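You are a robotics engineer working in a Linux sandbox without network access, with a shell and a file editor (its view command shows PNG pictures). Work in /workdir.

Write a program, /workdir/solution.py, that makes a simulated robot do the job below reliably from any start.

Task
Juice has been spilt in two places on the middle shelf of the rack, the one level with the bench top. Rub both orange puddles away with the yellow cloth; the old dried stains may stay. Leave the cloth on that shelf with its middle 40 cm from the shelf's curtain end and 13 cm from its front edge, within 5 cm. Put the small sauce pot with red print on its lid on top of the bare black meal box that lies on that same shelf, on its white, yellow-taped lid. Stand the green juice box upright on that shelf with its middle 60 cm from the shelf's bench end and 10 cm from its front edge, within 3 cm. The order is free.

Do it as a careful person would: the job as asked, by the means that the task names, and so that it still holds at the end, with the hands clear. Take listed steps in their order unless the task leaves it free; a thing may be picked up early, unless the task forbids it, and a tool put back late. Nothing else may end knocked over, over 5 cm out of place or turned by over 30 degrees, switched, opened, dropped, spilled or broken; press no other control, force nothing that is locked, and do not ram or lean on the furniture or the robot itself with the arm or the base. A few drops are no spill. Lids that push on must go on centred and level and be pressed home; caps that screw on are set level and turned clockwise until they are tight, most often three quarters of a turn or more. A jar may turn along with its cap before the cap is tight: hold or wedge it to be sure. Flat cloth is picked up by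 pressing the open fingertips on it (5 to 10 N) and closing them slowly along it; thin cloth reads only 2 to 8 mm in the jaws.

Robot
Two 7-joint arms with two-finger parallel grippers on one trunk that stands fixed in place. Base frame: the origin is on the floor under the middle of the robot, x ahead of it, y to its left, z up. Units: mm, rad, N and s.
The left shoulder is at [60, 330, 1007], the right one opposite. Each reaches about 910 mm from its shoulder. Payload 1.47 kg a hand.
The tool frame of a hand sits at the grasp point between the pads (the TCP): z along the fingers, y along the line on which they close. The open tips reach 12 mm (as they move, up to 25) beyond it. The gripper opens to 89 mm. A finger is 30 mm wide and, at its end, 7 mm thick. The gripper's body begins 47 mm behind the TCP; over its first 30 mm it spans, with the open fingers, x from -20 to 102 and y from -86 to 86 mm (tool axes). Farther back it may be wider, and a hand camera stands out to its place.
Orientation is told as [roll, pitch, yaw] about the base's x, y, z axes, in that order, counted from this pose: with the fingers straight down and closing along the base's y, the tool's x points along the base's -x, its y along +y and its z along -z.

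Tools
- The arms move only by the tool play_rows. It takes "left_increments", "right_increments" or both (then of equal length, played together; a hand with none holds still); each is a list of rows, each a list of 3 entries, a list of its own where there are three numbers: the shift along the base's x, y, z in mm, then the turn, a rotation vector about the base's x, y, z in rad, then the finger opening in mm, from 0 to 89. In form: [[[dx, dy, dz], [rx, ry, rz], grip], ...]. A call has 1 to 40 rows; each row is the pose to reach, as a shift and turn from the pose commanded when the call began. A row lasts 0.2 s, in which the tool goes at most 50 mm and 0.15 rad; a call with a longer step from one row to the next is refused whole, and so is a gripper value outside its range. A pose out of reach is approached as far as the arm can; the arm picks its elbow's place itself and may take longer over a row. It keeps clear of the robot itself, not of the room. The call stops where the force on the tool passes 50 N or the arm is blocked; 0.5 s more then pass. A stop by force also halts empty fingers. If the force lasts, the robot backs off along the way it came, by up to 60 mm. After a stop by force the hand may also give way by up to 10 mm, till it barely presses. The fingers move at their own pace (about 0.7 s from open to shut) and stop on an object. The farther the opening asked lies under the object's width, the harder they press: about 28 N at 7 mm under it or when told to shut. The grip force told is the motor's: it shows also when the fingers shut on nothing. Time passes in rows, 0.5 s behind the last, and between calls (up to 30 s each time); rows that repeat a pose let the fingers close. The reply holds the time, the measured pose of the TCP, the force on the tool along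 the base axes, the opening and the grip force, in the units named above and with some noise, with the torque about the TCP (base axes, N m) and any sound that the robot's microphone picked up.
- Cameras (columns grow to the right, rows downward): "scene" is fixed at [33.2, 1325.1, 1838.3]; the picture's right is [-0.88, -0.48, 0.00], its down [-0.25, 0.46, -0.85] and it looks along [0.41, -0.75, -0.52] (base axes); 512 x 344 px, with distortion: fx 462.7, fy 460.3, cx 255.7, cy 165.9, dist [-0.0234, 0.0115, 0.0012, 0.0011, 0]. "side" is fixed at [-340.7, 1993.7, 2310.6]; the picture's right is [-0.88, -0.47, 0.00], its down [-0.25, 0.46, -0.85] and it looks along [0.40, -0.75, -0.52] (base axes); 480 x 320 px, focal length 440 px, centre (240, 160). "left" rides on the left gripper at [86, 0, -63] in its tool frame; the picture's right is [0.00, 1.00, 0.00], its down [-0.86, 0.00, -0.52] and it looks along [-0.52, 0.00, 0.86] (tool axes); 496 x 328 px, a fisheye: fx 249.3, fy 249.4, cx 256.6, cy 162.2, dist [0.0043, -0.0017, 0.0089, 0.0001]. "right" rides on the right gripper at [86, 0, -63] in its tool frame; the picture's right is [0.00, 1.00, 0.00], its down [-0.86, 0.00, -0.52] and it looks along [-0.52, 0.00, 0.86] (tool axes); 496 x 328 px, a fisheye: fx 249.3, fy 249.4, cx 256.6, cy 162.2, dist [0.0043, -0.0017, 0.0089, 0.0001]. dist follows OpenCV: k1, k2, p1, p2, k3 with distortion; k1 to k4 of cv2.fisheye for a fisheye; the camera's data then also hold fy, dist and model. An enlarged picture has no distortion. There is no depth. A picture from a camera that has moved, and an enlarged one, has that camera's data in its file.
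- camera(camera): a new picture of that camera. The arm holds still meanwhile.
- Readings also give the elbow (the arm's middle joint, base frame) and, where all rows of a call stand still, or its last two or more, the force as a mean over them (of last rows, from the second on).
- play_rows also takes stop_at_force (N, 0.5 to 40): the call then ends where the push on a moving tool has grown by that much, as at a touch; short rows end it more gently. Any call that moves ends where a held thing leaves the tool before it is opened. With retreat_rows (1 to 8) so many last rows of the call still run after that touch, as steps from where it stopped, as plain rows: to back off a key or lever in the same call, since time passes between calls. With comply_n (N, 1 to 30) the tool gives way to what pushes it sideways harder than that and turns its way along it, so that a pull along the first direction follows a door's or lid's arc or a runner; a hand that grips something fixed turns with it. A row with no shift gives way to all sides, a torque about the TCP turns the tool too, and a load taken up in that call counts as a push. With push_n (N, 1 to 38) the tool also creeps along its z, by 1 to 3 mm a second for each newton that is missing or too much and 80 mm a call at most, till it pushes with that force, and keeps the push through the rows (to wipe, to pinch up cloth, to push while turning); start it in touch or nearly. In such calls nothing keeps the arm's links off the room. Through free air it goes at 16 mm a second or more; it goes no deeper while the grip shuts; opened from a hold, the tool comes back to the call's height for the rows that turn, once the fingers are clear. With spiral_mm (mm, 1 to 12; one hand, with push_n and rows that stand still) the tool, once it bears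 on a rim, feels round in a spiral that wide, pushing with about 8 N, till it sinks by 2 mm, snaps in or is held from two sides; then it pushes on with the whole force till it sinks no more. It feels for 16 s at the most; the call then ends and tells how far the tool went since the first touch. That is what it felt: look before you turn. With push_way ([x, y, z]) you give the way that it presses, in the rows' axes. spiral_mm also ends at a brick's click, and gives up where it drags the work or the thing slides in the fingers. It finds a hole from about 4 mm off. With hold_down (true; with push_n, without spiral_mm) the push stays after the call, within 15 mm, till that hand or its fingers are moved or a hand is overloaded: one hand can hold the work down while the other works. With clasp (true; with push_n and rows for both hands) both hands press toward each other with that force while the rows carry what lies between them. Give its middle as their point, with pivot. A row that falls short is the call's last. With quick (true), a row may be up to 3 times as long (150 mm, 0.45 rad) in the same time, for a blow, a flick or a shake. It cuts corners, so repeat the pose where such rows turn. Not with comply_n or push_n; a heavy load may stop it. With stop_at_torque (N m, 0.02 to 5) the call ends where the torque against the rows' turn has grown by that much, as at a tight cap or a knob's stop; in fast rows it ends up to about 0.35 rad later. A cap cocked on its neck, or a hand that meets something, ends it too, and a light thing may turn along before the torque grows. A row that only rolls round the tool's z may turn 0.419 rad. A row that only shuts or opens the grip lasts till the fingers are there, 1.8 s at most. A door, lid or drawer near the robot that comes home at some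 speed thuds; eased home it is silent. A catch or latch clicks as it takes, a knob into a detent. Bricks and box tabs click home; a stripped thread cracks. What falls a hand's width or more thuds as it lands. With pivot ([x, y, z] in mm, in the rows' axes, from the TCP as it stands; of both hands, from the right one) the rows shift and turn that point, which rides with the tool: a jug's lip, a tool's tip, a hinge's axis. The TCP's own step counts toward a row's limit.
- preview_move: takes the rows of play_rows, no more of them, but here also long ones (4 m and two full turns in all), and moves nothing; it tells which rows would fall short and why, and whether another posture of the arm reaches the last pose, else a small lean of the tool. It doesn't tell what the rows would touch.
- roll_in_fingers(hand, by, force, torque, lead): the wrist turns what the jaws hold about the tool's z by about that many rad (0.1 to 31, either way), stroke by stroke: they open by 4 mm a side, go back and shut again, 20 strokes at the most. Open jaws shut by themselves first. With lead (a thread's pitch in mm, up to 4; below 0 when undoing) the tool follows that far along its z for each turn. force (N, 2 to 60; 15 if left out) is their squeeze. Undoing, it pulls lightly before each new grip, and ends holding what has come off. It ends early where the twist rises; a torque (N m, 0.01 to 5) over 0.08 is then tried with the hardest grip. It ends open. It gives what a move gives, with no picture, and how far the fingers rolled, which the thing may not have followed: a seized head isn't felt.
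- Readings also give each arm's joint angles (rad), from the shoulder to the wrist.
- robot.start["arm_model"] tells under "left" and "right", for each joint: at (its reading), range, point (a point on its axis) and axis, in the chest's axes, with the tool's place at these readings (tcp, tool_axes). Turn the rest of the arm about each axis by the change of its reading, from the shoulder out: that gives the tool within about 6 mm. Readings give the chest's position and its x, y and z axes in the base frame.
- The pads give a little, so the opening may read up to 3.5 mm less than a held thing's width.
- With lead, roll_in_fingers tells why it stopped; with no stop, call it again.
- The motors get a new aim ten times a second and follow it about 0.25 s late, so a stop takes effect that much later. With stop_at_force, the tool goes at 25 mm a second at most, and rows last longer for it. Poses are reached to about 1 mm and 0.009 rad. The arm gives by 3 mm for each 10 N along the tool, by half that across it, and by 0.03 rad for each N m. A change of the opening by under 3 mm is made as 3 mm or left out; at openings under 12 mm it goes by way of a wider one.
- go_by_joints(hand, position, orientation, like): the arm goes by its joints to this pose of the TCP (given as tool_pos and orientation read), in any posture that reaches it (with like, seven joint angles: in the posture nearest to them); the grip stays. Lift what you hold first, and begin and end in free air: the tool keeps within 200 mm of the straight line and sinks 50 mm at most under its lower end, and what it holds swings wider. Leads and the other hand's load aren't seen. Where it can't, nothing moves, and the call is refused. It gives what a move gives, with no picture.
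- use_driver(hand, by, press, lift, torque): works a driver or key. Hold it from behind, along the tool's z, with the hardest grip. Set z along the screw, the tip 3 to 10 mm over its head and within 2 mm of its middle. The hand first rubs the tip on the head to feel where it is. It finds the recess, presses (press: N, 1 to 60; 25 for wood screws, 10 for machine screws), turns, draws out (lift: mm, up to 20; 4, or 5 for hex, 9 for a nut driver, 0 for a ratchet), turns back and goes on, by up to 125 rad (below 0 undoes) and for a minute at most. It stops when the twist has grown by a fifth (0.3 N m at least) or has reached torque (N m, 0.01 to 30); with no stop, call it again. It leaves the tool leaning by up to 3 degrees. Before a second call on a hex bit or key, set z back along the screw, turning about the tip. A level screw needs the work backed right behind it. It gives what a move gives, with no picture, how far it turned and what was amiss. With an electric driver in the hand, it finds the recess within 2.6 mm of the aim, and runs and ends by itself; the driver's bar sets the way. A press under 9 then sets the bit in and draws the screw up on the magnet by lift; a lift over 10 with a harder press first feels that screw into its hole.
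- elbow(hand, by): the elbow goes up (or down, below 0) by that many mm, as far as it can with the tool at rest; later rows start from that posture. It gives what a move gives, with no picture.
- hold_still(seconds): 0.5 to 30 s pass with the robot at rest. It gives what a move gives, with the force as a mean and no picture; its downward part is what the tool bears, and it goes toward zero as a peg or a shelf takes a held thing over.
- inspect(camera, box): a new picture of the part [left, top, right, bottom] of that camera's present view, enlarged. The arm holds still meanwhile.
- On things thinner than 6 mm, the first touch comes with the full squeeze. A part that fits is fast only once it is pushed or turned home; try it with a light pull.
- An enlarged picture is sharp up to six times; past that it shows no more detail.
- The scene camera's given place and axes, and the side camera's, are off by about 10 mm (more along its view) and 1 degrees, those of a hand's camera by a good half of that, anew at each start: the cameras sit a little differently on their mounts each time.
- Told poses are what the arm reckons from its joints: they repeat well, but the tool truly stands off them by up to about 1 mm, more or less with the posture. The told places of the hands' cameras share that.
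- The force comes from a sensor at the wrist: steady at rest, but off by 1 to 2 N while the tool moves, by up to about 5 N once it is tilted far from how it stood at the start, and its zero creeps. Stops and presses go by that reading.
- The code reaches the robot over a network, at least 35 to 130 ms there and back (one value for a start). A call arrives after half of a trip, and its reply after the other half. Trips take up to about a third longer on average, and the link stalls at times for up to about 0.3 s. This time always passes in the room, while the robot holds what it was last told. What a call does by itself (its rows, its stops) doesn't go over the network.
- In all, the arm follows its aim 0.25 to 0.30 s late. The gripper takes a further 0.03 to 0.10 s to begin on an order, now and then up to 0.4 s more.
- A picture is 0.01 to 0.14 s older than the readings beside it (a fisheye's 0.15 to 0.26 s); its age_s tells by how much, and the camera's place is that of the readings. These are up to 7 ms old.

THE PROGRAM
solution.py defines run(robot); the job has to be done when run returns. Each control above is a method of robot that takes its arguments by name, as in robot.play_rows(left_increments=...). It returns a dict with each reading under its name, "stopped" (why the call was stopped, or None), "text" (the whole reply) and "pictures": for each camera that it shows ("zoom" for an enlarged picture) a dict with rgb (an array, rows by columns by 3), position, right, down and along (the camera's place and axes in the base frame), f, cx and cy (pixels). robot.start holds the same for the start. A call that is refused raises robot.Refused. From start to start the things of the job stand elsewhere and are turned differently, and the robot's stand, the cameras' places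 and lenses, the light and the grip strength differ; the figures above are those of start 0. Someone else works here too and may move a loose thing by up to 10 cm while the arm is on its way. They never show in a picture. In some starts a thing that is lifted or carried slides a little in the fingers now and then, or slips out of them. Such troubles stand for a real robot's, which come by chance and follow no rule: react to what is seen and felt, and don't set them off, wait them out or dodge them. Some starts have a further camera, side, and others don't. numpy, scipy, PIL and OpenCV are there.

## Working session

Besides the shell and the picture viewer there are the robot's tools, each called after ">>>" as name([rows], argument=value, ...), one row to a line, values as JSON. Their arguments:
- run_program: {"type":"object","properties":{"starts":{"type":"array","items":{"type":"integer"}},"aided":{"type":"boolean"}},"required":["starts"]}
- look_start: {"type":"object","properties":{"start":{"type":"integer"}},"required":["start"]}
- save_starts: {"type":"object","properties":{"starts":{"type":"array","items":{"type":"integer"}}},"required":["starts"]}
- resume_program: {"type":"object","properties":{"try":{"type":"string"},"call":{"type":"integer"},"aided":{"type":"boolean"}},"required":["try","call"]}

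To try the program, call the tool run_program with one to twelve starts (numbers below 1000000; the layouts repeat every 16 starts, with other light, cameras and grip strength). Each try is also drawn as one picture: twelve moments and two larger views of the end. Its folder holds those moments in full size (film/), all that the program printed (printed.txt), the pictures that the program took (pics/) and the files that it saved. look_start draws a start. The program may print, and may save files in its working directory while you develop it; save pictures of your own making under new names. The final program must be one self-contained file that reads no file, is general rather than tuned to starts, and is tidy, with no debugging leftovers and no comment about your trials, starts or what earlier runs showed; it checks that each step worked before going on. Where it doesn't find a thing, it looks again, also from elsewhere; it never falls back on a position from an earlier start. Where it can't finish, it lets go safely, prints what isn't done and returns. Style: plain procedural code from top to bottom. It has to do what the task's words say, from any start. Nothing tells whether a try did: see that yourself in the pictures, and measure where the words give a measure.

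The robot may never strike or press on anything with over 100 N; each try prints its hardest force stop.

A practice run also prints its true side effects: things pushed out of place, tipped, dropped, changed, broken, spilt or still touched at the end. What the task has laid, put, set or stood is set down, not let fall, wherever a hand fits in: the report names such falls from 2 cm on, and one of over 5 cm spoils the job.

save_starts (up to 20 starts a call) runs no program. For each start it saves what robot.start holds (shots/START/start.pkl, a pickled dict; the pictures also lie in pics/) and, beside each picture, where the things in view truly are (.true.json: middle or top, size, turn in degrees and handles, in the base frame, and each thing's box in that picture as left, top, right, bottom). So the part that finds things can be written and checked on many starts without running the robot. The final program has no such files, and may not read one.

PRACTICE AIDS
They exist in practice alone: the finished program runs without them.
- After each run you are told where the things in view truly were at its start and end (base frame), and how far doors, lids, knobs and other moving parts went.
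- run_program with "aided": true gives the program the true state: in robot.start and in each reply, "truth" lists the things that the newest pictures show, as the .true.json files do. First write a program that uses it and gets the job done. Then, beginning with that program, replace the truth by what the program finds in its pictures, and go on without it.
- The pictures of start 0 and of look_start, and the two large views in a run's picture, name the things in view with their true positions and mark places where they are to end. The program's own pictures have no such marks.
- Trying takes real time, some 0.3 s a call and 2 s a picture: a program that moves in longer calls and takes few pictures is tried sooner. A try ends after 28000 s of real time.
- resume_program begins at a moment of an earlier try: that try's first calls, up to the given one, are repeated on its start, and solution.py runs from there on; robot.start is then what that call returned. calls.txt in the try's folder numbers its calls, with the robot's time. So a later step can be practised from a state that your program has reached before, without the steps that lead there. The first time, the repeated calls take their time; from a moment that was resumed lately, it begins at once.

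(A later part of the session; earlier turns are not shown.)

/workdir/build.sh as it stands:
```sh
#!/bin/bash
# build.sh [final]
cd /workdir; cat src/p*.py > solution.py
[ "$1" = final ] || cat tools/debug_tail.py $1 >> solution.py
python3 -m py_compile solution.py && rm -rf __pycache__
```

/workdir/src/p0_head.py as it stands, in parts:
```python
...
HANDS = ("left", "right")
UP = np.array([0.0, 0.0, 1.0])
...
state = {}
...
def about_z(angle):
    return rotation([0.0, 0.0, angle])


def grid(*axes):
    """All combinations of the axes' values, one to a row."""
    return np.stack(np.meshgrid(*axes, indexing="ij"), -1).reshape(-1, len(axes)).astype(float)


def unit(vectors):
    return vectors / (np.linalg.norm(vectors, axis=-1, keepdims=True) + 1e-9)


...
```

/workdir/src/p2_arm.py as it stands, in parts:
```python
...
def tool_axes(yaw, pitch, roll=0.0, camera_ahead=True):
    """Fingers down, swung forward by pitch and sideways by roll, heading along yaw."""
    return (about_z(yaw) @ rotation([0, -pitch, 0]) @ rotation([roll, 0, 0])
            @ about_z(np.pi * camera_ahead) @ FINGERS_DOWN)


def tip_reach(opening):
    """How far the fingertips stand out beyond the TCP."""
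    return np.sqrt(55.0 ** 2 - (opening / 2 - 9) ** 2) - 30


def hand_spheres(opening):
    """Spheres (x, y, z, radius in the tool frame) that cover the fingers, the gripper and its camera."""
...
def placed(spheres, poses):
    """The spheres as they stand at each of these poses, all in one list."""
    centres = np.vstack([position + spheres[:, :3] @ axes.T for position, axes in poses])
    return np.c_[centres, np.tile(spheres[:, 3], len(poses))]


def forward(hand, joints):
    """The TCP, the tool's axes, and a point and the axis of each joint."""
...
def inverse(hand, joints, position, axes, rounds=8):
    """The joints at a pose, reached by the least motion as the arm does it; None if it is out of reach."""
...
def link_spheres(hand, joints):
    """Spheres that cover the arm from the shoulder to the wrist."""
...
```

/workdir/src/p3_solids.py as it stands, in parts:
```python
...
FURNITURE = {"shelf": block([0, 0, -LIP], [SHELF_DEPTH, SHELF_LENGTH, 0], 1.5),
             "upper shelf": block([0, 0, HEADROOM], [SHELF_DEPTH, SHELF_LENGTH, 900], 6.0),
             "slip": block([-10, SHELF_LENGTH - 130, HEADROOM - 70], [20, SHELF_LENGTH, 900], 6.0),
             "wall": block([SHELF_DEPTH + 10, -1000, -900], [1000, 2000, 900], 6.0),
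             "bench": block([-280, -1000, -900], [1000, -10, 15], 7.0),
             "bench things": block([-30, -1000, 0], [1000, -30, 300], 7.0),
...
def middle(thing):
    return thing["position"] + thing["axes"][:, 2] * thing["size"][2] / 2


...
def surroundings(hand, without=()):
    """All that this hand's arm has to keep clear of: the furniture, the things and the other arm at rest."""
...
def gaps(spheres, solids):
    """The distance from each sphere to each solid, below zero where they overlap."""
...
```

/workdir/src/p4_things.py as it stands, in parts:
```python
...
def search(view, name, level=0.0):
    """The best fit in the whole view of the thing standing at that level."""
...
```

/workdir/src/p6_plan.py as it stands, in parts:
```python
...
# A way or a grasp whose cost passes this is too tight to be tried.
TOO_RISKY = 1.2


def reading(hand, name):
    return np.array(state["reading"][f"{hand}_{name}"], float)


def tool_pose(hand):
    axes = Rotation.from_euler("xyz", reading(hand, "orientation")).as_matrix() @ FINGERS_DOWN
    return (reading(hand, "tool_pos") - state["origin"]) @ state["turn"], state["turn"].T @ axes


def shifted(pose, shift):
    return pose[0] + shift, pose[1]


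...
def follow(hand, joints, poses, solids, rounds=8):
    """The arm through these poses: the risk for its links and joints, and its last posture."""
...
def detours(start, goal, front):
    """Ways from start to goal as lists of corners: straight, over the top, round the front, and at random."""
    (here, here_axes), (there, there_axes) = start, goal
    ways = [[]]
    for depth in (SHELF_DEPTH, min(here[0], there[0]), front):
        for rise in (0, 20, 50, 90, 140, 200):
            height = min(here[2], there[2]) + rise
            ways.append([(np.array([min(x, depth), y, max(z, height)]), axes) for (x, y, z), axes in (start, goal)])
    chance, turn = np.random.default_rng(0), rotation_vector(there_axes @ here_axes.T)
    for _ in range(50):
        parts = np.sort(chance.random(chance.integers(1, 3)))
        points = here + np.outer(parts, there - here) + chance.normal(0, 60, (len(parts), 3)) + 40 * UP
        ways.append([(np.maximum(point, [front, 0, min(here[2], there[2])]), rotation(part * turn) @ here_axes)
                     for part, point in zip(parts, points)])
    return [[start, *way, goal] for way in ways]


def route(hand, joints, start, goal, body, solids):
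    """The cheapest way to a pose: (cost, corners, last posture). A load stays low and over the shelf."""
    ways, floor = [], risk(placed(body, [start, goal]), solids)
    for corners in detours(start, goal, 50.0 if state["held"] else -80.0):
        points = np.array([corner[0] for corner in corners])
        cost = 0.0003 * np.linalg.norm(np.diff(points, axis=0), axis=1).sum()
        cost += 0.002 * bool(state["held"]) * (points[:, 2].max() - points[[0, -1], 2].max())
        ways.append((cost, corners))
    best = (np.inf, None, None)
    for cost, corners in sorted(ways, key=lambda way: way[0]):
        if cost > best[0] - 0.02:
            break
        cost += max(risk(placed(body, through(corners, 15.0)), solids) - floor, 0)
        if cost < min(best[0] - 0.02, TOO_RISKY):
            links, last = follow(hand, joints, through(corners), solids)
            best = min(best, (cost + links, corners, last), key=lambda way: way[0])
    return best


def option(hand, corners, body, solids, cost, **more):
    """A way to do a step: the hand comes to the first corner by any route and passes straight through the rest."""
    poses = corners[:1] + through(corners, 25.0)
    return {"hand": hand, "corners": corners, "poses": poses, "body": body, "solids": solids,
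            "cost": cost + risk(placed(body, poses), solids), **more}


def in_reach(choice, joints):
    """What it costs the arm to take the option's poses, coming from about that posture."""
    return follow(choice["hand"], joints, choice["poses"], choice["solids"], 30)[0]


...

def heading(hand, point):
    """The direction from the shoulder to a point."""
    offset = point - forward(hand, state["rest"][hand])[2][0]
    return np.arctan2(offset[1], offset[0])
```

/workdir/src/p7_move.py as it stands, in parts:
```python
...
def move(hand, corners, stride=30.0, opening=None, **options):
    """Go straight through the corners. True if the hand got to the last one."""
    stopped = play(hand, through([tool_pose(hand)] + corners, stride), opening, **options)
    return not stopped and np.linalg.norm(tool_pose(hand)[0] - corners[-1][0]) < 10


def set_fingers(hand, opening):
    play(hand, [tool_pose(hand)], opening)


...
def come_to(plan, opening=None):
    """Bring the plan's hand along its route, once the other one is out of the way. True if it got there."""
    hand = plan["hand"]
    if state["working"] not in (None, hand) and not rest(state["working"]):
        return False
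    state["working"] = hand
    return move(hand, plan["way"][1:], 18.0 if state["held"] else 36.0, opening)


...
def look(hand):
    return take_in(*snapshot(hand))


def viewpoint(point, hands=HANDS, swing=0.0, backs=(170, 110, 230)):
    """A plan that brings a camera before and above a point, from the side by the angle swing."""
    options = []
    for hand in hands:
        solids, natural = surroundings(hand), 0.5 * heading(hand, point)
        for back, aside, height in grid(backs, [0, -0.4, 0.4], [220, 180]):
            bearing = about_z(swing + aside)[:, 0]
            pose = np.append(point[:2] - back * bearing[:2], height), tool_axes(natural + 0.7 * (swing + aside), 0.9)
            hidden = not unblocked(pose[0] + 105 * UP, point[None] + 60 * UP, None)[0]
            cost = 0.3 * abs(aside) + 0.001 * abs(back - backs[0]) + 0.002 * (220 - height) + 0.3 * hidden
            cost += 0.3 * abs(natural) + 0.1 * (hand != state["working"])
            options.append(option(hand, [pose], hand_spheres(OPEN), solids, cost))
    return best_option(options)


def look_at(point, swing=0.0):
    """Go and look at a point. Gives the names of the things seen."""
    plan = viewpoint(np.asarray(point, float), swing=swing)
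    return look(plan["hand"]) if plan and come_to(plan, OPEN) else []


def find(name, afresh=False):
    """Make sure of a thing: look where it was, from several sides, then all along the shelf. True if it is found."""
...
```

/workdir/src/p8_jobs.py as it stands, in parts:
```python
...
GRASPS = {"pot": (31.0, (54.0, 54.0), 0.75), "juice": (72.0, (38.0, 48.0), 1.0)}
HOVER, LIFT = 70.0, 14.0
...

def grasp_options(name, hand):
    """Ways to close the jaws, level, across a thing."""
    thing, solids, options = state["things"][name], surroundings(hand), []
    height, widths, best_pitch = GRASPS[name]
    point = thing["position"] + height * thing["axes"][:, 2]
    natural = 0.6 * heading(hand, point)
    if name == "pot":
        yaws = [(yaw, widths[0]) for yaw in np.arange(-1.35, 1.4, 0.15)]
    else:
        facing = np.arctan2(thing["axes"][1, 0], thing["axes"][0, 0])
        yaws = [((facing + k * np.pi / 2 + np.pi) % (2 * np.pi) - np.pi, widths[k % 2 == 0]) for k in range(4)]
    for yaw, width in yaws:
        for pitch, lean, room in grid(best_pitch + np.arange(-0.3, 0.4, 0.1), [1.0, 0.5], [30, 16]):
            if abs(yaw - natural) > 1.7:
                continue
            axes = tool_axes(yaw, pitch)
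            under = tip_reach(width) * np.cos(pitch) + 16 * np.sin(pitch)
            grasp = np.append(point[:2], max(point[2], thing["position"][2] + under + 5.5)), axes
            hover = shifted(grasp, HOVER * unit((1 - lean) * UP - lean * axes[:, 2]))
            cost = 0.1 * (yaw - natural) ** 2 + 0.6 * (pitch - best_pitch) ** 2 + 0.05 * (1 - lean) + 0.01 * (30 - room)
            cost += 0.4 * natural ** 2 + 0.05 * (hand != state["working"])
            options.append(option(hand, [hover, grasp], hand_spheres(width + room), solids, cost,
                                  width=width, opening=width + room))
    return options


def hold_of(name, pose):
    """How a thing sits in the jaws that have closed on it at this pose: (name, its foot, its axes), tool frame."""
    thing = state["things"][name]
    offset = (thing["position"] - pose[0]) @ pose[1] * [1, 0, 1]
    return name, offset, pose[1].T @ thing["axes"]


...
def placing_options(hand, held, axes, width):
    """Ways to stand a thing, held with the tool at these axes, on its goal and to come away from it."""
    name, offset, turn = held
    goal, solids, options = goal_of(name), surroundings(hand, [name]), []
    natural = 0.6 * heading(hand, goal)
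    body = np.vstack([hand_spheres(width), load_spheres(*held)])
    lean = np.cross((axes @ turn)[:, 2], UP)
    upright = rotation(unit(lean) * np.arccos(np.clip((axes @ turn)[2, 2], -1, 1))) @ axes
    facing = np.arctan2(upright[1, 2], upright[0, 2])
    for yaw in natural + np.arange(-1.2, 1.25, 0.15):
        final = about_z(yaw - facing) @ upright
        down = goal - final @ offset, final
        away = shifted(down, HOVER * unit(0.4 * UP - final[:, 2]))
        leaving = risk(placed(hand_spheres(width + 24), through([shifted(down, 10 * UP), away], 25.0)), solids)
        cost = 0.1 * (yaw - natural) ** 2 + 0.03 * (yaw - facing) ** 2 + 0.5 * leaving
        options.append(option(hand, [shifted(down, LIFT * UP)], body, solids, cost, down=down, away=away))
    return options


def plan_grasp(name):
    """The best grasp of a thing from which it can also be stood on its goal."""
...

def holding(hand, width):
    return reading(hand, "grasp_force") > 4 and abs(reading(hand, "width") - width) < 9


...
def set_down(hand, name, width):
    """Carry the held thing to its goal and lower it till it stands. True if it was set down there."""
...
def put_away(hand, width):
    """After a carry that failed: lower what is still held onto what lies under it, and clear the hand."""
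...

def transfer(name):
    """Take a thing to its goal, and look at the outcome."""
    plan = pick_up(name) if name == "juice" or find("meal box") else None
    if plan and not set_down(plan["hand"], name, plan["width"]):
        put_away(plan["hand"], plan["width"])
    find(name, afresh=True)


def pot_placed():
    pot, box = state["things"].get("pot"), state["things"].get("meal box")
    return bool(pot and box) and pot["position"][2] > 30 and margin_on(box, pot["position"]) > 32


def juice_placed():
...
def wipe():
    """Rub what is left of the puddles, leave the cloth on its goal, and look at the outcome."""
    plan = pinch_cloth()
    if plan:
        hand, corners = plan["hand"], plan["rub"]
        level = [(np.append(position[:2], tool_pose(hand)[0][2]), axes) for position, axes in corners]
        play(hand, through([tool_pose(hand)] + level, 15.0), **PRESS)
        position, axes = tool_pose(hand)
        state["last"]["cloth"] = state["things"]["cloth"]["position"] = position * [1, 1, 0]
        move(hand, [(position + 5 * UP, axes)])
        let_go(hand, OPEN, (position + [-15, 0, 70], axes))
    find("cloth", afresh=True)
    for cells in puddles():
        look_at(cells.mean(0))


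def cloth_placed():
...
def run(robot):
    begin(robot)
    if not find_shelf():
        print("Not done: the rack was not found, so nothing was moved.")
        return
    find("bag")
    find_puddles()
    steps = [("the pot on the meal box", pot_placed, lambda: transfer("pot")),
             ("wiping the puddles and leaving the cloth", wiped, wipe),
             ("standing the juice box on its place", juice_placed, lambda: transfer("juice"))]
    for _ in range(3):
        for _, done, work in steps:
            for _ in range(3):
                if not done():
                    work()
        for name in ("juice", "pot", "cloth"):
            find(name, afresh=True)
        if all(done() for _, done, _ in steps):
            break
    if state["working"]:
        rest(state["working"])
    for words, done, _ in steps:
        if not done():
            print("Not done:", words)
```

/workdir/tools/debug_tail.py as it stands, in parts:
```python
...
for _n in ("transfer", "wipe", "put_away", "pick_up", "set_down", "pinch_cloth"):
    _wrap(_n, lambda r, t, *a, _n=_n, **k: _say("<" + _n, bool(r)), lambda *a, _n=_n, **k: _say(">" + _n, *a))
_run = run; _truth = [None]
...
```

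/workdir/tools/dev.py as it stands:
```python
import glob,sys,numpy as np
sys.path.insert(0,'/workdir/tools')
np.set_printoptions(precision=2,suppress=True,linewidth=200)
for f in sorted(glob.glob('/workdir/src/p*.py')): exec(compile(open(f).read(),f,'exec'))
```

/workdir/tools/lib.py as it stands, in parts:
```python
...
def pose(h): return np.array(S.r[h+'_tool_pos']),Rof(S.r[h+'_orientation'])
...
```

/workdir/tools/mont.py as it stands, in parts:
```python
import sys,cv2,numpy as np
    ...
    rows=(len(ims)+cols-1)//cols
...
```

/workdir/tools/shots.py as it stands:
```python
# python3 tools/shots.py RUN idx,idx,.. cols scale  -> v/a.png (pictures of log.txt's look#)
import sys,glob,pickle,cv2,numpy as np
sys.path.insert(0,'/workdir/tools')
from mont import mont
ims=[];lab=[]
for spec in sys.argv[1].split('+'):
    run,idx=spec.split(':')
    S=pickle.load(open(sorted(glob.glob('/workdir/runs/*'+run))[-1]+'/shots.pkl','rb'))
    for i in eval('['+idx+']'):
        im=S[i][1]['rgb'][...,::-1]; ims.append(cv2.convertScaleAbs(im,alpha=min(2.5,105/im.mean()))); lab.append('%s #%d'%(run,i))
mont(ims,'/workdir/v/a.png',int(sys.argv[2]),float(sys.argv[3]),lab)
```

```bash
cd /workdir
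python3 tools/brief.py 010; for s in 41; do awk '/>transfer/{f=1} f&&n<26{print;n++}' runs/010_start$s/log.txt | cut -c1-185; done
```

```text
010_start36 L4 |pot#4 cost0.73 PICK_UP-FAIL |pot#6 NOOPT PICK_UP-FAIL |pot#7 NOOPT PICK_UP-FAIL |wipe#8 |juice#11 |pot#17 END t=196.3 real=873 looks=23 
010_start37 L5 |pot#4 |wipe#7 |juice#9 END t=159.5 real=827 looks=15 
010_start38 L6 |pot#4 |wipe#8 |juice#11 END t=182.4 real=807 looks=17 
010_start41 L9 |pot#4 NOOPT PICK_UP-FAIL |pot#6 NOOPT PICK_UP-FAIL |pot#7 NOOPT PICK_UP-FAIL |wipe#8 |juice#10 |pot#16 NOOPT PICK_UP-FAIL |pot#17 NOOPT PICK_UP-FAIL |pot#18 NOOPT PICK_UP-FAIL |pot#22 NOOPT PICK_UP-FAIL |pot#23 NOOPT PICK_UP-FAIL |pot#24 NOOPT PICK_UP-FAIL END t=253.9 real=1036 looks=28 Not done: the pot on the meal box
010_start42 L10 |pot#4 |wipe#7 |juice#9 END t=160.8 real=747 looks=15 
010_start43 L11 |pot#4 cost0.61 |wipe#9 |juice#11 END t=160.6 real=830 looks=17 
 30.5  107 >transfer pot
 30.5  107 >pick_up pot
 30.5  111   plan left cost 0.15 total 0.38 [321. 538.  31.] yaw -0.60 pitch 1.05 vias 0 1.8s
 41.5  138    play l 13 [271. 573.  67.] yaw -0.60 pitch 1.05 w 84.0 g 0 F [ 1.3  1.2 -0.8]  
 41.5  140   look#4 l p m(106,274,0,96) j(199,460,0,-4) b(300,139,0,-3) p(330,499,0,0) c(120,797,0,7) wet [4992, 3376, 240]
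 41.5  140     truth clean(122,802,13,yNone,tNone) chill(330,478,17,y5.0,t0) taped(106,276,26,y95.0,t0) juice(201,462,60,y-90.0,t0)
 41.5  148   NO OPTION of 1064 best [np.float64(0.12), np.float64(0.12), np.float64(0.13)] 7.0s
 41.5  148 <pick_up False
 51.9  174    play l 8 [100. 499. 219.] yaw -0.13 pitch 0.90 w 88.8 g 0 F [ 1.2 -0.4 -0.4]  
 51.9  176   look#5 l mjpb m(105,274,0,94) j(200,459,0,-2) b(300,139,0,-3) p(332,449,0,0) c(120,797,0,7) wet [4928, 3408, 240]
 51.9  176     truth clean(122,802,13,yNone,tNone) chill(333,452,17,y4.0,t0) taped(106,276,26,y95.0,t0) juice(201,462,60,y-90.0,t0)
 51.9  176 <transfer False
 51.9  176 >transfer pot
 51.9  176 >pick_up pot
 51.9  182   NO OPTION of 1064 best [np.float64(0.17), np.float64(0.18), np.float64(0.19)] 5.0s
 51.9  182 <pick_up False
 59.4  199    play l 2 [102. 449. 221.] yaw -0.15 pitch 0.90 w 88.8 g 0 F [ 1.2  0.1 -0.6]  
 59.4  200   look#6 l mjp m(105,274,0,94) j(202,461,0,1) b(300,139,0,-3) p(333,451,0,0) c(120,797,0,7) wet [4944, 3456, 240]
 59.4  200     truth clean(122,802,13,yNone,tNone) chill(333,452,17,y4.0,t0) taped(106,276,26,y95.0,t0) juice(201,462,60,y-90.0,t0)
 59.4  200 <transfer False
 59.4  200 >transfer pot
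 59.4  200 >pick_up pot
 59.4  207   NO OPTION of 1064 best [np.float64(0.17), np.float64(0.18), np.float64(0.19)] 4.8s
 59.4  207 <pick_up False
 67.0  219    play l 1 [103. 450. 220.] yaw -0.16 pitch 0.90 w 88.8 g 0 F [ 1.  -0.4 -0.7]  
 67.0  220   look#7 l mjp m(105,274,0,94) j(200,459,0,2) b(300,139,0,-3) p(331,449,0,0) c(120,797,0,7) wet [4832, 3424, 240]
```

```bash
cd /workdir && cat > tools/off.py <<'EOF'
from dev import *
import pickle,glob,time
def load(run,i):
    S=pickle.load(open(sorted(glob.glob('/workdir/runs/*'+run))[-1]+'/shots.pkl','rb'))
    state.clear(); state.update(S[i][4]); state['reading']=S[i][5]; return S
def yp(R): return 'yaw %.2f pitch %.2f'%(np.arctan2(R[1,2],R[0,2]),np.arccos(-R[2,2]))
def parts(sph,hand,without=()):
    names=[n for n in FURNITURE if n not in without]+[n for n in state['things'] if n not in without]+['arm']*5
    S=surroundings(hand,without); g=gaps(sph,S).reshape(-1,len(names)).min(0)
    return {n:int(x) for n,x,c in zip(names,g,S[4]) if np.exp(-x/c)>.04}
EOF
cat > tools/t1.py <<'EOF'
from off import *
for run,i in (('010_start41',17),('010_start41',6),('010_start36',6)):
  load(run,i); print(run,i,{n:t['position'].round(0).tolist() for n,t in state['things'].items()})
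  for hand in HANDS:
    O=sorted(grasp_options('pot',hand),key=lambda o:o['cost']); k=0
    for o in O:
        if o['opening']<80 or o['cost']>1.2: continue
        q=reading(hand,'joint angles'); s=in_reach(o,q)
        if np.isfinite(s):
            q=follow(hand,q,o['poses'],o['solids'],30)[1]; pose=o['corners'][-1]
            pl=sorted(placing_options(hand,hold_of('pot',pose),pose[1],54),key=lambda w:w['cost'])
            print(hand,yp(pose[1]),'%.2f %.2f'%(o['cost'],s),q.round(2),parts(link_spheres(hand,q),hand),'place',['%.2f+%.2f'%(w['cost'],in_reach(w,state['rest'][hand])) for w in pl[:3]]); k+=1
            if k>3: break
EOF
cd tools && python3 t1.py
```

```text
010_start41 17 {'meal box': [105.0, 274.0, 0.0], 'juice': [100.0, 599.0, 0.0], 'bag': [292.0, 133.0, 0.0], 'pot': [332.0, 450.0, 0.0], 'cloth': [130.0, 801.0, 0.0]}
010_start41 6 {'meal box': [105.0, 274.0, 0.0], 'juice': [202.0, 461.0, 0.0], 'bag': [300.0, 139.0, 0.0], 'pot': [333.0, 451.0, 0.0], 'cloth': [120.0, 797.0, 0.0]}
010_start36 6 {'meal box': [157.0, 333.0, 0.0], 'juice': [202.0, 460.0, 0.0], 'pot': [282.0, 479.0, 0.0], 'bag': [301.0, 140.0, 0.0], 'cloth': [121.0, 796.0, 0.0]}
```

```bash
cd /workdir && for s in 36 37 38 42 43; do echo "== $s"; grep "rack" runs/010_start$s/log.txt | tail -1; awk '/>set_down/{f=1} /<set_down/{f=0} /look#/{l=$0} f&&/play/&&/stop_at|play . 2 /{print} f&&/truth/{print}' runs/010_start$s/log.txt | cut -c12-150 | sed 's/clean([^)]*)//; s/stopped in.*//; s/\[.stop_at_force.\]/S/'; done; grep -A1 "look#[4-7] " runs/010_start43/log.txt | cut -c12-150;  grep -A1 "look#[4-7] " runs/010_start38/log.txt | cut -c12-150
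```

```text
== 36
 29.3   87 rack [709.4   0.2 908.    0. ] support 0.85
   play l 2 [203. 460.  86.] yaw 0.05 pitch 1.10 w 45.2 g 15 F [ 0.8  0.3 -0.6]  
    truth  chill(282,479,17,y-127.0,t0) taped(156,333,26,y-20.0,t0) juice(99,599,74,y-101.0,t0)
   play l 11 [100. 599.  72.] yaw -0.18 pitch 1.10 w 45.2 g 16 F [ 0.9 -0.1  1.8] S 
   play r 2 [283. 476.  47.] yaw 0.15 pitch 0.75 w 53.2 g 0 F [ 0.4 -0.2 -0.2]  
    truth  chill(157,335,81,y-131.0,t0) taped(156,333,26,y-20.0,t0) juice(99,600,60,y-101.0,t0)
   play r 10 [158. 335.  84.] yaw 0.07 pitch 0.76 w 52.1 g 18 F [ 0.6 -0.4  0.6] S 
== 37
 30.0  101 rack [759.7 249.  910.3   0.2] support 0.82
   play r 2 [177. 199.  47.] yaw -0.30 pitch 0.75 w 51.5 g 10 F [-1.3 -0.2 -1.4]  
    truth  chill(54,204,79,y-77.0,t0) taped(57,203,24,y75.0,t0) juice(200,461,58,y-90.0,t0)
   play r 10 [ 57. 204.  84.] yaw 0.05 pitch 0.75 w 51.5 g 10 F [-1.  -0.5 -0.9] S 
   play l 2 [200. 460.  86.] yaw 0.03 pitch 1.10 w 45.6 g 13 F [-0.1 -0.1 -2.2]  
    truth  chill(55,204,66,y-77.0,t0) taped(57,203,24,y75.0,t0) juice(99,599,70,y-95.0,t4)
   play l 10 [101. 600.  74.] yaw -0.09 pitch 1.10 w 45.6 g 12 F [ 0.4  0.2 -0.8] S 
== 38
 30.9   93 rack [708.3 300.4 908.2   0.2] support 0.80
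   play l 2 [254. 326.  47.] yaw -0.61 pitch 0.55 w 51.8 g 16 F [ 0.4 -1.  -0.7]  
    truth  chill(58,459,80,y-130.0,t0) taped(59,457,26,y91.0,t0) juice(201,460,60,y-90.0,t0)
   play l 10 [ 58. 458.  84.] yaw -0.36 pitch 0.54 w 51.8 g 16 F [ 0.4 -1.1  0.3] S 
   play l 2 [204. 460.  85.] yaw -1.45 pitch 1.20 w 35.5 g 24 F [ 1.  -0.1 -3.3]  
    truth  chill(59,459,68,y-130.0,t0) taped(59,457,26,y91.0,t0) juice(103,600,75,y-29.0,t0)
   play l 11 [101. 600.  72.] yaw -0.49 pitch 1.20 w 35.5 g 23 F [ 1.  -1.9  0. ] S 
== 42
 29.7   94 rack [709.4 198.3 908.9   0. ] support 0.84
   play r 2 [340. 317.  47.] yaw -0.44 pitch 0.75 w 51.6 g 16 F [ 0.1 -0.3 -0.8]  
    truth  chill(107,225,78,y-76.0,t0) taped(109,221,25,y68.0,t0) juice(201,462,59,y-90.0,t0)
   play r 10 [104. 224.  85.] yaw 0.32 pitch 0.75 w 51.6 g 16 F [-0.3  0.2  0.4] S 
   play l 2 [201. 457.  87.] yaw 0.04 pitch 1.11 w 45.6 g 16 F [ 1.2 -0.7 -0.9]  
    truth  chill(107,224,67,y-76.0,t0) taped(109,221,25,y68.0,t0) juice(101,599,73,y-100.0,t1)
   play l 10 [101. 600.  73.] yaw -0.14 pitch 1.11 w 45.6 g 16 F [ 0.9 -0.7  0.5] S 
== 43
 28.6   96 rack [758.7 151.3 910.1   0. ] support 0.83
   play r 2 [297. 307.  47.] yaw -0.60 pitch 0.76 w 51.1 g 16 F [-0.5 -1.  -0.2]  
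    truth  chill(97,207,80,y77.0,t0) taped(95,206,24,y-117.0,t0) juice(201,459,58,y-90.0,t0)
   play r 11 [ 94. 209.  83.] yaw -0.05 pitch 0.76 w 51.1 g 16 F [-0.5 -0.8 -0.1] S 
   play l 2 [201. 455.  85.] yaw 0.03 pitch 1.10 w 45.1 g 17 F [ 0.3  1.1 -3.1]  
    truth  chill(97,210,66,y77.0,t0) taped(95,206,24,y-116.0,t0) juice(100,599,73,y-102.0,t0)
   play l 11 [ 99. 601.  72.] yaw -0.18 pitch 1.10 w 45.1 g 18 F [ 0.3  1.  -1.6] S 
  look#4 r p m(93,208,0,64) j(200,459,0,-5) p(298,305,0,0) b(298,140,0,-3) c(119,796,0,8) wet [4672, 3440]
    truth clean(121,799,11,yNone,tNone) chill(299,304,15,y46.0,t0) taped(95,206,24,y-117.0,t0) juice(201,459,58,y-90.0,t0)

  look#5 r mp m(93,208,0,64) j(200,459,0,-5) p(298,305,0,0) b(298,140,0,-3) c(119,796,0,8) wet [4672, 3440]
    truth clean(121,799,11,yNone,tNone) chill(299,304,15,y46.0,t0) taped(95,206,24,y-117.0,t0) juice(201,459,58,y-90.0,t0)

  look#6 r p m(93,208,0,64) j(200,459,0,-5) p(297,307,0,0) b(298,140,0,-3) c(119,796,0,8) wet [4672, 3440]
    truth clean(121,799,11,yNone,tNone) chill(299,304,15,y46.0,t0) taped(95,206,24,y-117.0,t0) juice(201,459,58,y-90.0,t0)

  look#7 r mb m(93,208,0,64) j(200,459,0,-5) p(93,207,64,31) b(299,136,0,-1) c(119,796,0,8) wet [4672, 3440]
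    truth clean(121,799,11,yNone,tNone) chill(97,207,80,y77.0,t0) taped(95,206,24,y-117.0,t0) juice(201,459,58,y-90.0,t0)
  look#4 l p m(57,458,0,92) j(200,460,0,-4) p(252,325,0,0) b(300,141,0,-3) c(119,796,0,4) wet [4784, 3440, 256]
    truth clean(122,799,13,yNone,tNone) chill(254,325,17,y-145.0,t0) taped(59,457,26,y91.0,t0) juice(201,460,60,y-90.0,t0)

  look#5 l p m(57,458,0,92) j(200,460,0,-4) p(253,326,0,0) b(300,141,0,-3) c(119,796,0,4) wet [4784, 3440, 256]
    truth clean(122,799,13,yNone,tNone) chill(254,325,17,y-145.0,t0) taped(59,457,26,y91.0,t0) juice(201,460,60,y-90.0,t0)

  look#6 l m m(57,458,0,92) j(200,460,0,-4) p(57,458,63,15) b(300,141,0,-3) c(119,796,0,4) wet [5072, 3440, 256]
    truth clean(122,799,13,yNone,tNone) chill(58,459,80,y-130.0,t0) taped(59,457,26,y91.0,t0) juice(201,460,60,y-90.0,t0)

  look#7 l mjp m(57,458,0,92) j(202,462,0,-6) p(58,459,50,15) b(300,141,0,-3) c(119,796,0,4) wet [4768, 3472, 256]
    truth clean(122,799,13,yNone,tNone) chill(59,459,68,y-130.0,t0) taped(59,457,26,y91.0,t0) juice(201,460,60,y-90.0,t0)
```

```bash
cd /workdir && cp -r src bak/010 && cat > tools/ed.py <<'EOF'
def sub(f,a,b):
    f='/workdir/src/'+f; s=open(f).read(); assert s.count(a)==1,(f,a,s.count(a)); open(f,'w').write(s.replace(a,b))
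def redef(f,name,text):
    "replace a top-level def"
    import re
    f='/workdir/src/'+f; s=open(f).read(); a=s.index('def '+name+'(')
    m=re.search(r'\n\n\n(?=\S)',s[a:]); b=a+m.start()+1 if m else len(s)
    open(f,'w').write(s[:a]+text.strip('\n')+'\n'+s[b:])
EOF
cd tools && python3 - <<'EOF'
from ed import *
redef('p8_jobs.py','grasp_options','''
def grasp_options(name, hand):
    """Ways to close the jaws, level, across a thing; at the edge of the arm's reach, with their tips."""
    thing, solids, options = state["things"][name], surroundings(hand), []
    height, widths, best_pitch = GRASPS[name]
    point = thing["position"] + height * thing["axes"][:, 2]
    bearing, distance = heading(hand, point)
    if name == "pot":
        yaws = [(yaw, widths[0]) for yaw in bearing + np.arange(-1.65, 1.7, 0.15)]
    else:
        facing = np.arctan2(thing["axes"][1, 0], thing["axes"][0, 0])
        yaws = [((facing + k * np.pi / 2 + np.pi) % (2 * np.pi) - np.pi, widths[k % 2 == 0]) for k in range(4)]
    for yaw, width in yaws:
        for pitch, lean, room, short in grid(np.arange(0.45, 1.3, 0.1), [1.0, 0.5], [30, 16],
                                             [0, 8, 15] if distance > REACH - 40 else [0]):
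            axes = tool_axes(yaw, pitch)
            under = tip_reach(width) * np.cos(pitch) + 16 * np.sin(pitch)
            centre = np.append(point[:2], max(point[2], thing["position"][2] + under + 5.5))
            grasp = centre - short * about_z(yaw)[:, 0], axes
            if abs(yaw - 0.6 * bearing) > 1.7 or not within_reach(hand, grasp):
                continue
            hover = shifted(grasp, HOVER * unit((1 - lean) * UP - lean * axes[:, 2]))
            cost = (0.1 * (yaw - 0.6 * bearing) ** 2 + 0.6 * (pitch - best_pitch) ** 2 + 0.05 * (1 - lean)
                    + 0.01 * (30 - room) + 0.012 * short + 0.15 * bearing ** 2 + 0.05 * (hand != state["working"]))
            options.append(option(hand, [hover, grasp], hand_spheres(width + room), solids, cost,
                                  width=width, opening=width + room))
    return options
''')
redef('p6_plan.py','heading','''
def heading(hand, point):
    """The direction and the distance from the shoulder to a point."""
    offset = point - state["shoulder"][hand]
    return np.arctan2(offset[1], offset[0]), np.linalg.norm(offset)


def within_reach(hand, pose):
    """A quick test: the wrist, which circles the tool's axis, must come within the arm's length."""
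    x, y, z = (state["shoulder"][hand] - pose[0]) @ pose[1]
    return np.hypot(np.hypot(x, y) - WRIST_OFFSET, z + WRIST_BACK) < REACH - np.hypot(WRIST_OFFSET, WRIST_BACK)
''')
sub('p6_plan.py','TOO_RISKY = 1.2\n','TOO_RISKY = 1.2\nREACH, WRIST_BACK, WRIST_OFFSET = 915.0, 247.0, 76.0\n')
s=open('../src/p6_plan.py').read().replace('state["shoulder"][hand]','shoulder(hand)').replace('def heading(','''def shoulder(hand):
    return (state["chest"] + state["model"][hand]["point"][0] - state["origin"]) @ state["turn"]


def heading(''')
open('../src/p6_plan.py','w').write(s)
sub('p7_move.py','0.5 * heading(hand, point)','0.5 * heading(hand, point)[0]')
sub('p8_jobs.py','0.6 * heading(hand, goal)','0.6 * heading(hand, goal)[0]')
sub('p6_plan.py','''    chance, turn = np''','''    for part in np.arange(0.2, 0.85, 0.1):
        x, y, _ = here + part * (there - here)
        ways.append([(np.array([x, y, z]), there_axes) for z in (here[2], there[2])])
    chance, turn = np''')
sub('p6_plan.py','straight, over the top, round the front, and at random','straight, over the top, round the front, in a step, at random')
sub('p6_plan.py','''        cost = 0.0003 * np.linalg.norm(np.diff(points, axis=0), axis=1).sum()
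        cost += 0.002 * bool(state["held"]) * (points[:, 2].max() - points[[0, -1], 2].max())
        ways.append((cost, corners))
''','''        heights = (points[1:, 2] + points[:-1, 2]) / 2 - points[:, 2].min()
        fares = 0.0003 + 0.00002 * heights * bool(state["held"])
        ways.append((np.linalg.norm(np.diff(points, axis=0), axis=1) @ fares, corners))
''')
sub('p7_move.py','18.0 if state["held"] else 36.0','12.0 if state["held"] else 36.0')
redef('p8_jobs.py','holding','''
def holding(hand):
    return reading(hand, "width") > state["opening"][hand] + 1.5


def all_still(hand, name):
    """Look. True if the thing is still there and nothing has been moved or has turned up."""
    before = {other: middle(thing) for other, thing in state["things"].items()}
    look(hand)
    return name in state["things"] and all(
        other in before and np.linalg.norm(middle(thing) - before[other]) < (7 if other == name else 15)
        for other, thing in state["things"].items())
''')
redef('p8_jobs.py','pick_up','''
def pick_up(name, plan):
    """Come up to a thing, watching it on the way, and close the jaws on it. True if it is held."""
    hand, (hover, grasp), aim = plan["hand"], plan["corners"], middle(state["things"][name])
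    if not come_to(plan, plan["opening"]) or not all_still(hand, name):
        return False
    if move(hand, [(0.6 * hover[0] + 0.4 * grasp[0], grasp[1])], 15.0) and all_still(hand, name):
        if move(hand, [shifted(grasp, (middle(state["things"][name]) - aim) * [1, 1, 0])], 8.0, stop_at_force=5):
            set_fingers(hand, plan["width"] - 7.5)
            if holding(hand):
                state["held"] = hold_of(name, tool_pose(hand))
                return True
            set_fingers(hand, plan["opening"])
    move(hand, [hover], 15.0)
    look(hand)
    return False
''')
s=open('../src/p8_jobs.py').read().replace('holding(hand, width)','holding(hand)'); open('../src/p8_jobs.py','w').write(s)
redef('p8_jobs.py','transfer','''
def transfer(name):
    """Take a thing to its goal, and look at the outcome. False if there is no way to it now."""
    for _ in range(6):
        plan = plan_grasp(name) if find(name) and (name == "juice" or find("meal box")) else None
        if plan is None:
            return False
        if pick_up(name, plan):
            if not set_down(plan["hand"], name, plan["width"]):
                put_away(plan["hand"], plan["width"])
            return find(name, afresh=True)
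    return False
''')
sub('p8_jobs.py','''                if not done():
                    work()
''','''                if done() or not work():
                    break
''')
sub('p8_jobs.py','''        look_at(cells.mean(0))
''','''        look_at(cells.mean(0))
    return plan is not None
''')
EOF
cd .. && cat > tools/nowipe.py <<'EOF'
wiped = lambda: True
EOF
sed -i 's/lambda \*a, _n=_n, \*\*k: _say(">" + _n, \*a))/lambda *a, _n=_n, **k: _say(">" + _n, *[x for x in a if not isinstance(x, dict)]))/' tools/debug_tail.py
cat > tools/t1.py <<'EOF'
from off import *
for run,i in (('010_start41',17),('010_start41',6),('010_start36',6),('010_start36',17),('010_start43',4)):
  load(run,i); t=time.time(); p=plan_grasp('pot')
  print(run,i,state['things']['pot']['position'].round(0),'%.1fs'%(time.time()-t),p and (p['hand'],round(p['cost'],2),round(p['total'],2),p['corners'][-1][0].round(0),yp(p['corners'][-1][1]),len(p['way'])))
load('010_start41',17)
m=state['model']['left']; best=0
for q4 in np.arange(0,.8,.05):
    P=forward('left',np.array([0,0,0,q4,0,0,0]))[2]; print('%.2f:%.0f'%(q4,np.linalg.norm(P[4]-P[0])),end=' ')
EOF
cd tools; python3 t1.py
```

```text
010_start41 17 [332. 450.   0.] 1.7s None
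010_start41 6 [333. 451.   0.] 0.7s None
010_start36 6 [282. 479.   0.] 1.2s None
010_start36 17 [282. 477.   0.] 1.5s ('right', np.float64(0.06), np.float64(0.13), array([282., 477.,  32.]), 'yaw 0.13 pitch 0.75', 2)
010_start43 4 [298. 305.   0.] 1.1s ('right', np.float64(0.32), np.float64(0.4), array([298., 305.,  32.]), 'yaw -0.52 pitch 0.75', 2)
0.00:636 0.05:639 0.10:642 0.15:644 0.20:646 0.25:647 0.30:648 0.35:649 0.40:649 0.45:649 0.50:648 0.55:647 0.60:646 0.65:644 0.70:642 0.75:639 
```

```bash
cd /workdir/tools && sed -i 's/REACH, WRIST_BACK, WRIST_OFFSET = 915.0/REACH, WRIST_BACK, WRIST_OFFSET = 907.0/' ../src/p6_plan.py && cat > t1.py <<'EOF'
from off import *
load('010_start41',17)
for hand in HANDS:
    O=sorted(grasp_options('pot',hand),key=lambda o:o['cost']); print(hand,len(O),heading(hand,state['things']['pot']['position']+31*UP))
    for o in O[:8]:
        q=reading(hand,'joint angles'); pose=o['corners'][-1]
        s,q=follow(hand,q,o['poses'],o['solids'],30)
        print(yp(pose[1]),pose[0].round(0),'%.2f %.2f'%(o['cost'],s),parts(placed(o['body'],o['poses']),hand),q is not None and (q.round(2),parts(link_spheres(hand,q),hand)))
        q=inverse(hand,reading(hand,'joint angles'),*pose,300); print('   300:',q)
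EOF
python3 t1.py
```

```text
left 36 (np.float64(-0.31386261428518697), np.float64(917.6586366576698))
yaw -0.31 pitch 1.05 [318. 454.  31.] 0.31 22026.53 {'pot': 15} (array([ 0.24,  1.43,  0.33,  0.38, -0.48,  0.31,  0.16]), {'juice': -41})
   300: [ 0.24  1.43  0.33  0.37 -0.48  0.31  0.16]
yaw -0.31 pitch 1.05 [318. 454.  31.] 0.33 22026.52 {'pot': 15} (array([ 0.24,  1.4 ,  0.29,  0.42, -0.44,  0.29,  0.17]), {'juice': -41})
   300: [ 0.24  1.43  0.33  0.37 -0.48  0.31  0.16]
yaw -0.16 pitch 1.15 [317. 452.  31.] 0.34 2132.12 {'pot': 15} (array([ 0.29,  1.37,  0.02,  0.49, -0.76,  0.18,  0.79]), {'juice': -36})
   300: [ 0.3   1.36 -0.03  0.5  -0.69  0.17  0.77]
yaw -0.16 pitch 1.15 [317. 452.  31.] 0.36 1926.58 {'pot': 15} (array([ 0.3 ,  1.36, -0.04,  0.51, -0.68,  0.17,  0.76]), {'juice': -36})
   300: [ 0.3   1.36 -0.03  0.5  -0.69  0.17  0.77]
yaw -0.16 pitch 1.25 [317. 452.  31.] 0.50 6191.84 {'shelf': 3, 'pot': 15} (array([ 0.31,  1.4 , -0.19,  0.47, -0.85,  0.07,  1.07]), {'shelf': 3, 'juice': -43})
   300: [ 0.32  1.39 -0.21  0.48 -0.82  0.06  1.06]
yaw -0.01 pitch 1.25 [317. 450.  31.] 0.50 5.20 {'shelf': 3, 'pot': 15} (array([ 0.37,  1.42, -0.26,  0.4 , -0.92,  0.26,  1.26]), {'juice': -8})
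   300: [ 0.39  1.41 -0.33  0.42 -0.86  0.24  1.26]
yaw -0.16 pitch 1.25 [317. 452.  31.] 0.52 6124.57 {'shelf': 3, 'pot': 15} (array([ 0.32,  1.39, -0.23,  0.49, -0.8 ,  0.05,  1.05]), {'shelf': 2, 'juice': -43})
   300: [ 0.32  1.39 -0.21  0.48 -0.82  0.06  1.06]
yaw -0.01 pitch 1.25 [317. 450.  31.] 0.53 5.34 {'shelf': 3, 'pot': 15} (array([ 0.38,  1.41, -0.3 ,  0.42, -0.89,  0.25,  1.26]), {'juice': -8})
   300: [ 0.39  1.41 -0.33  0.42 -0.86  0.24  1.26]
right 0 (np.float64(0.4091005155754268), np.float64(951.293122395122))
```

```bash
cd /workdir
./build.sh tools/nowipe.py
```

```text
(no output)
```

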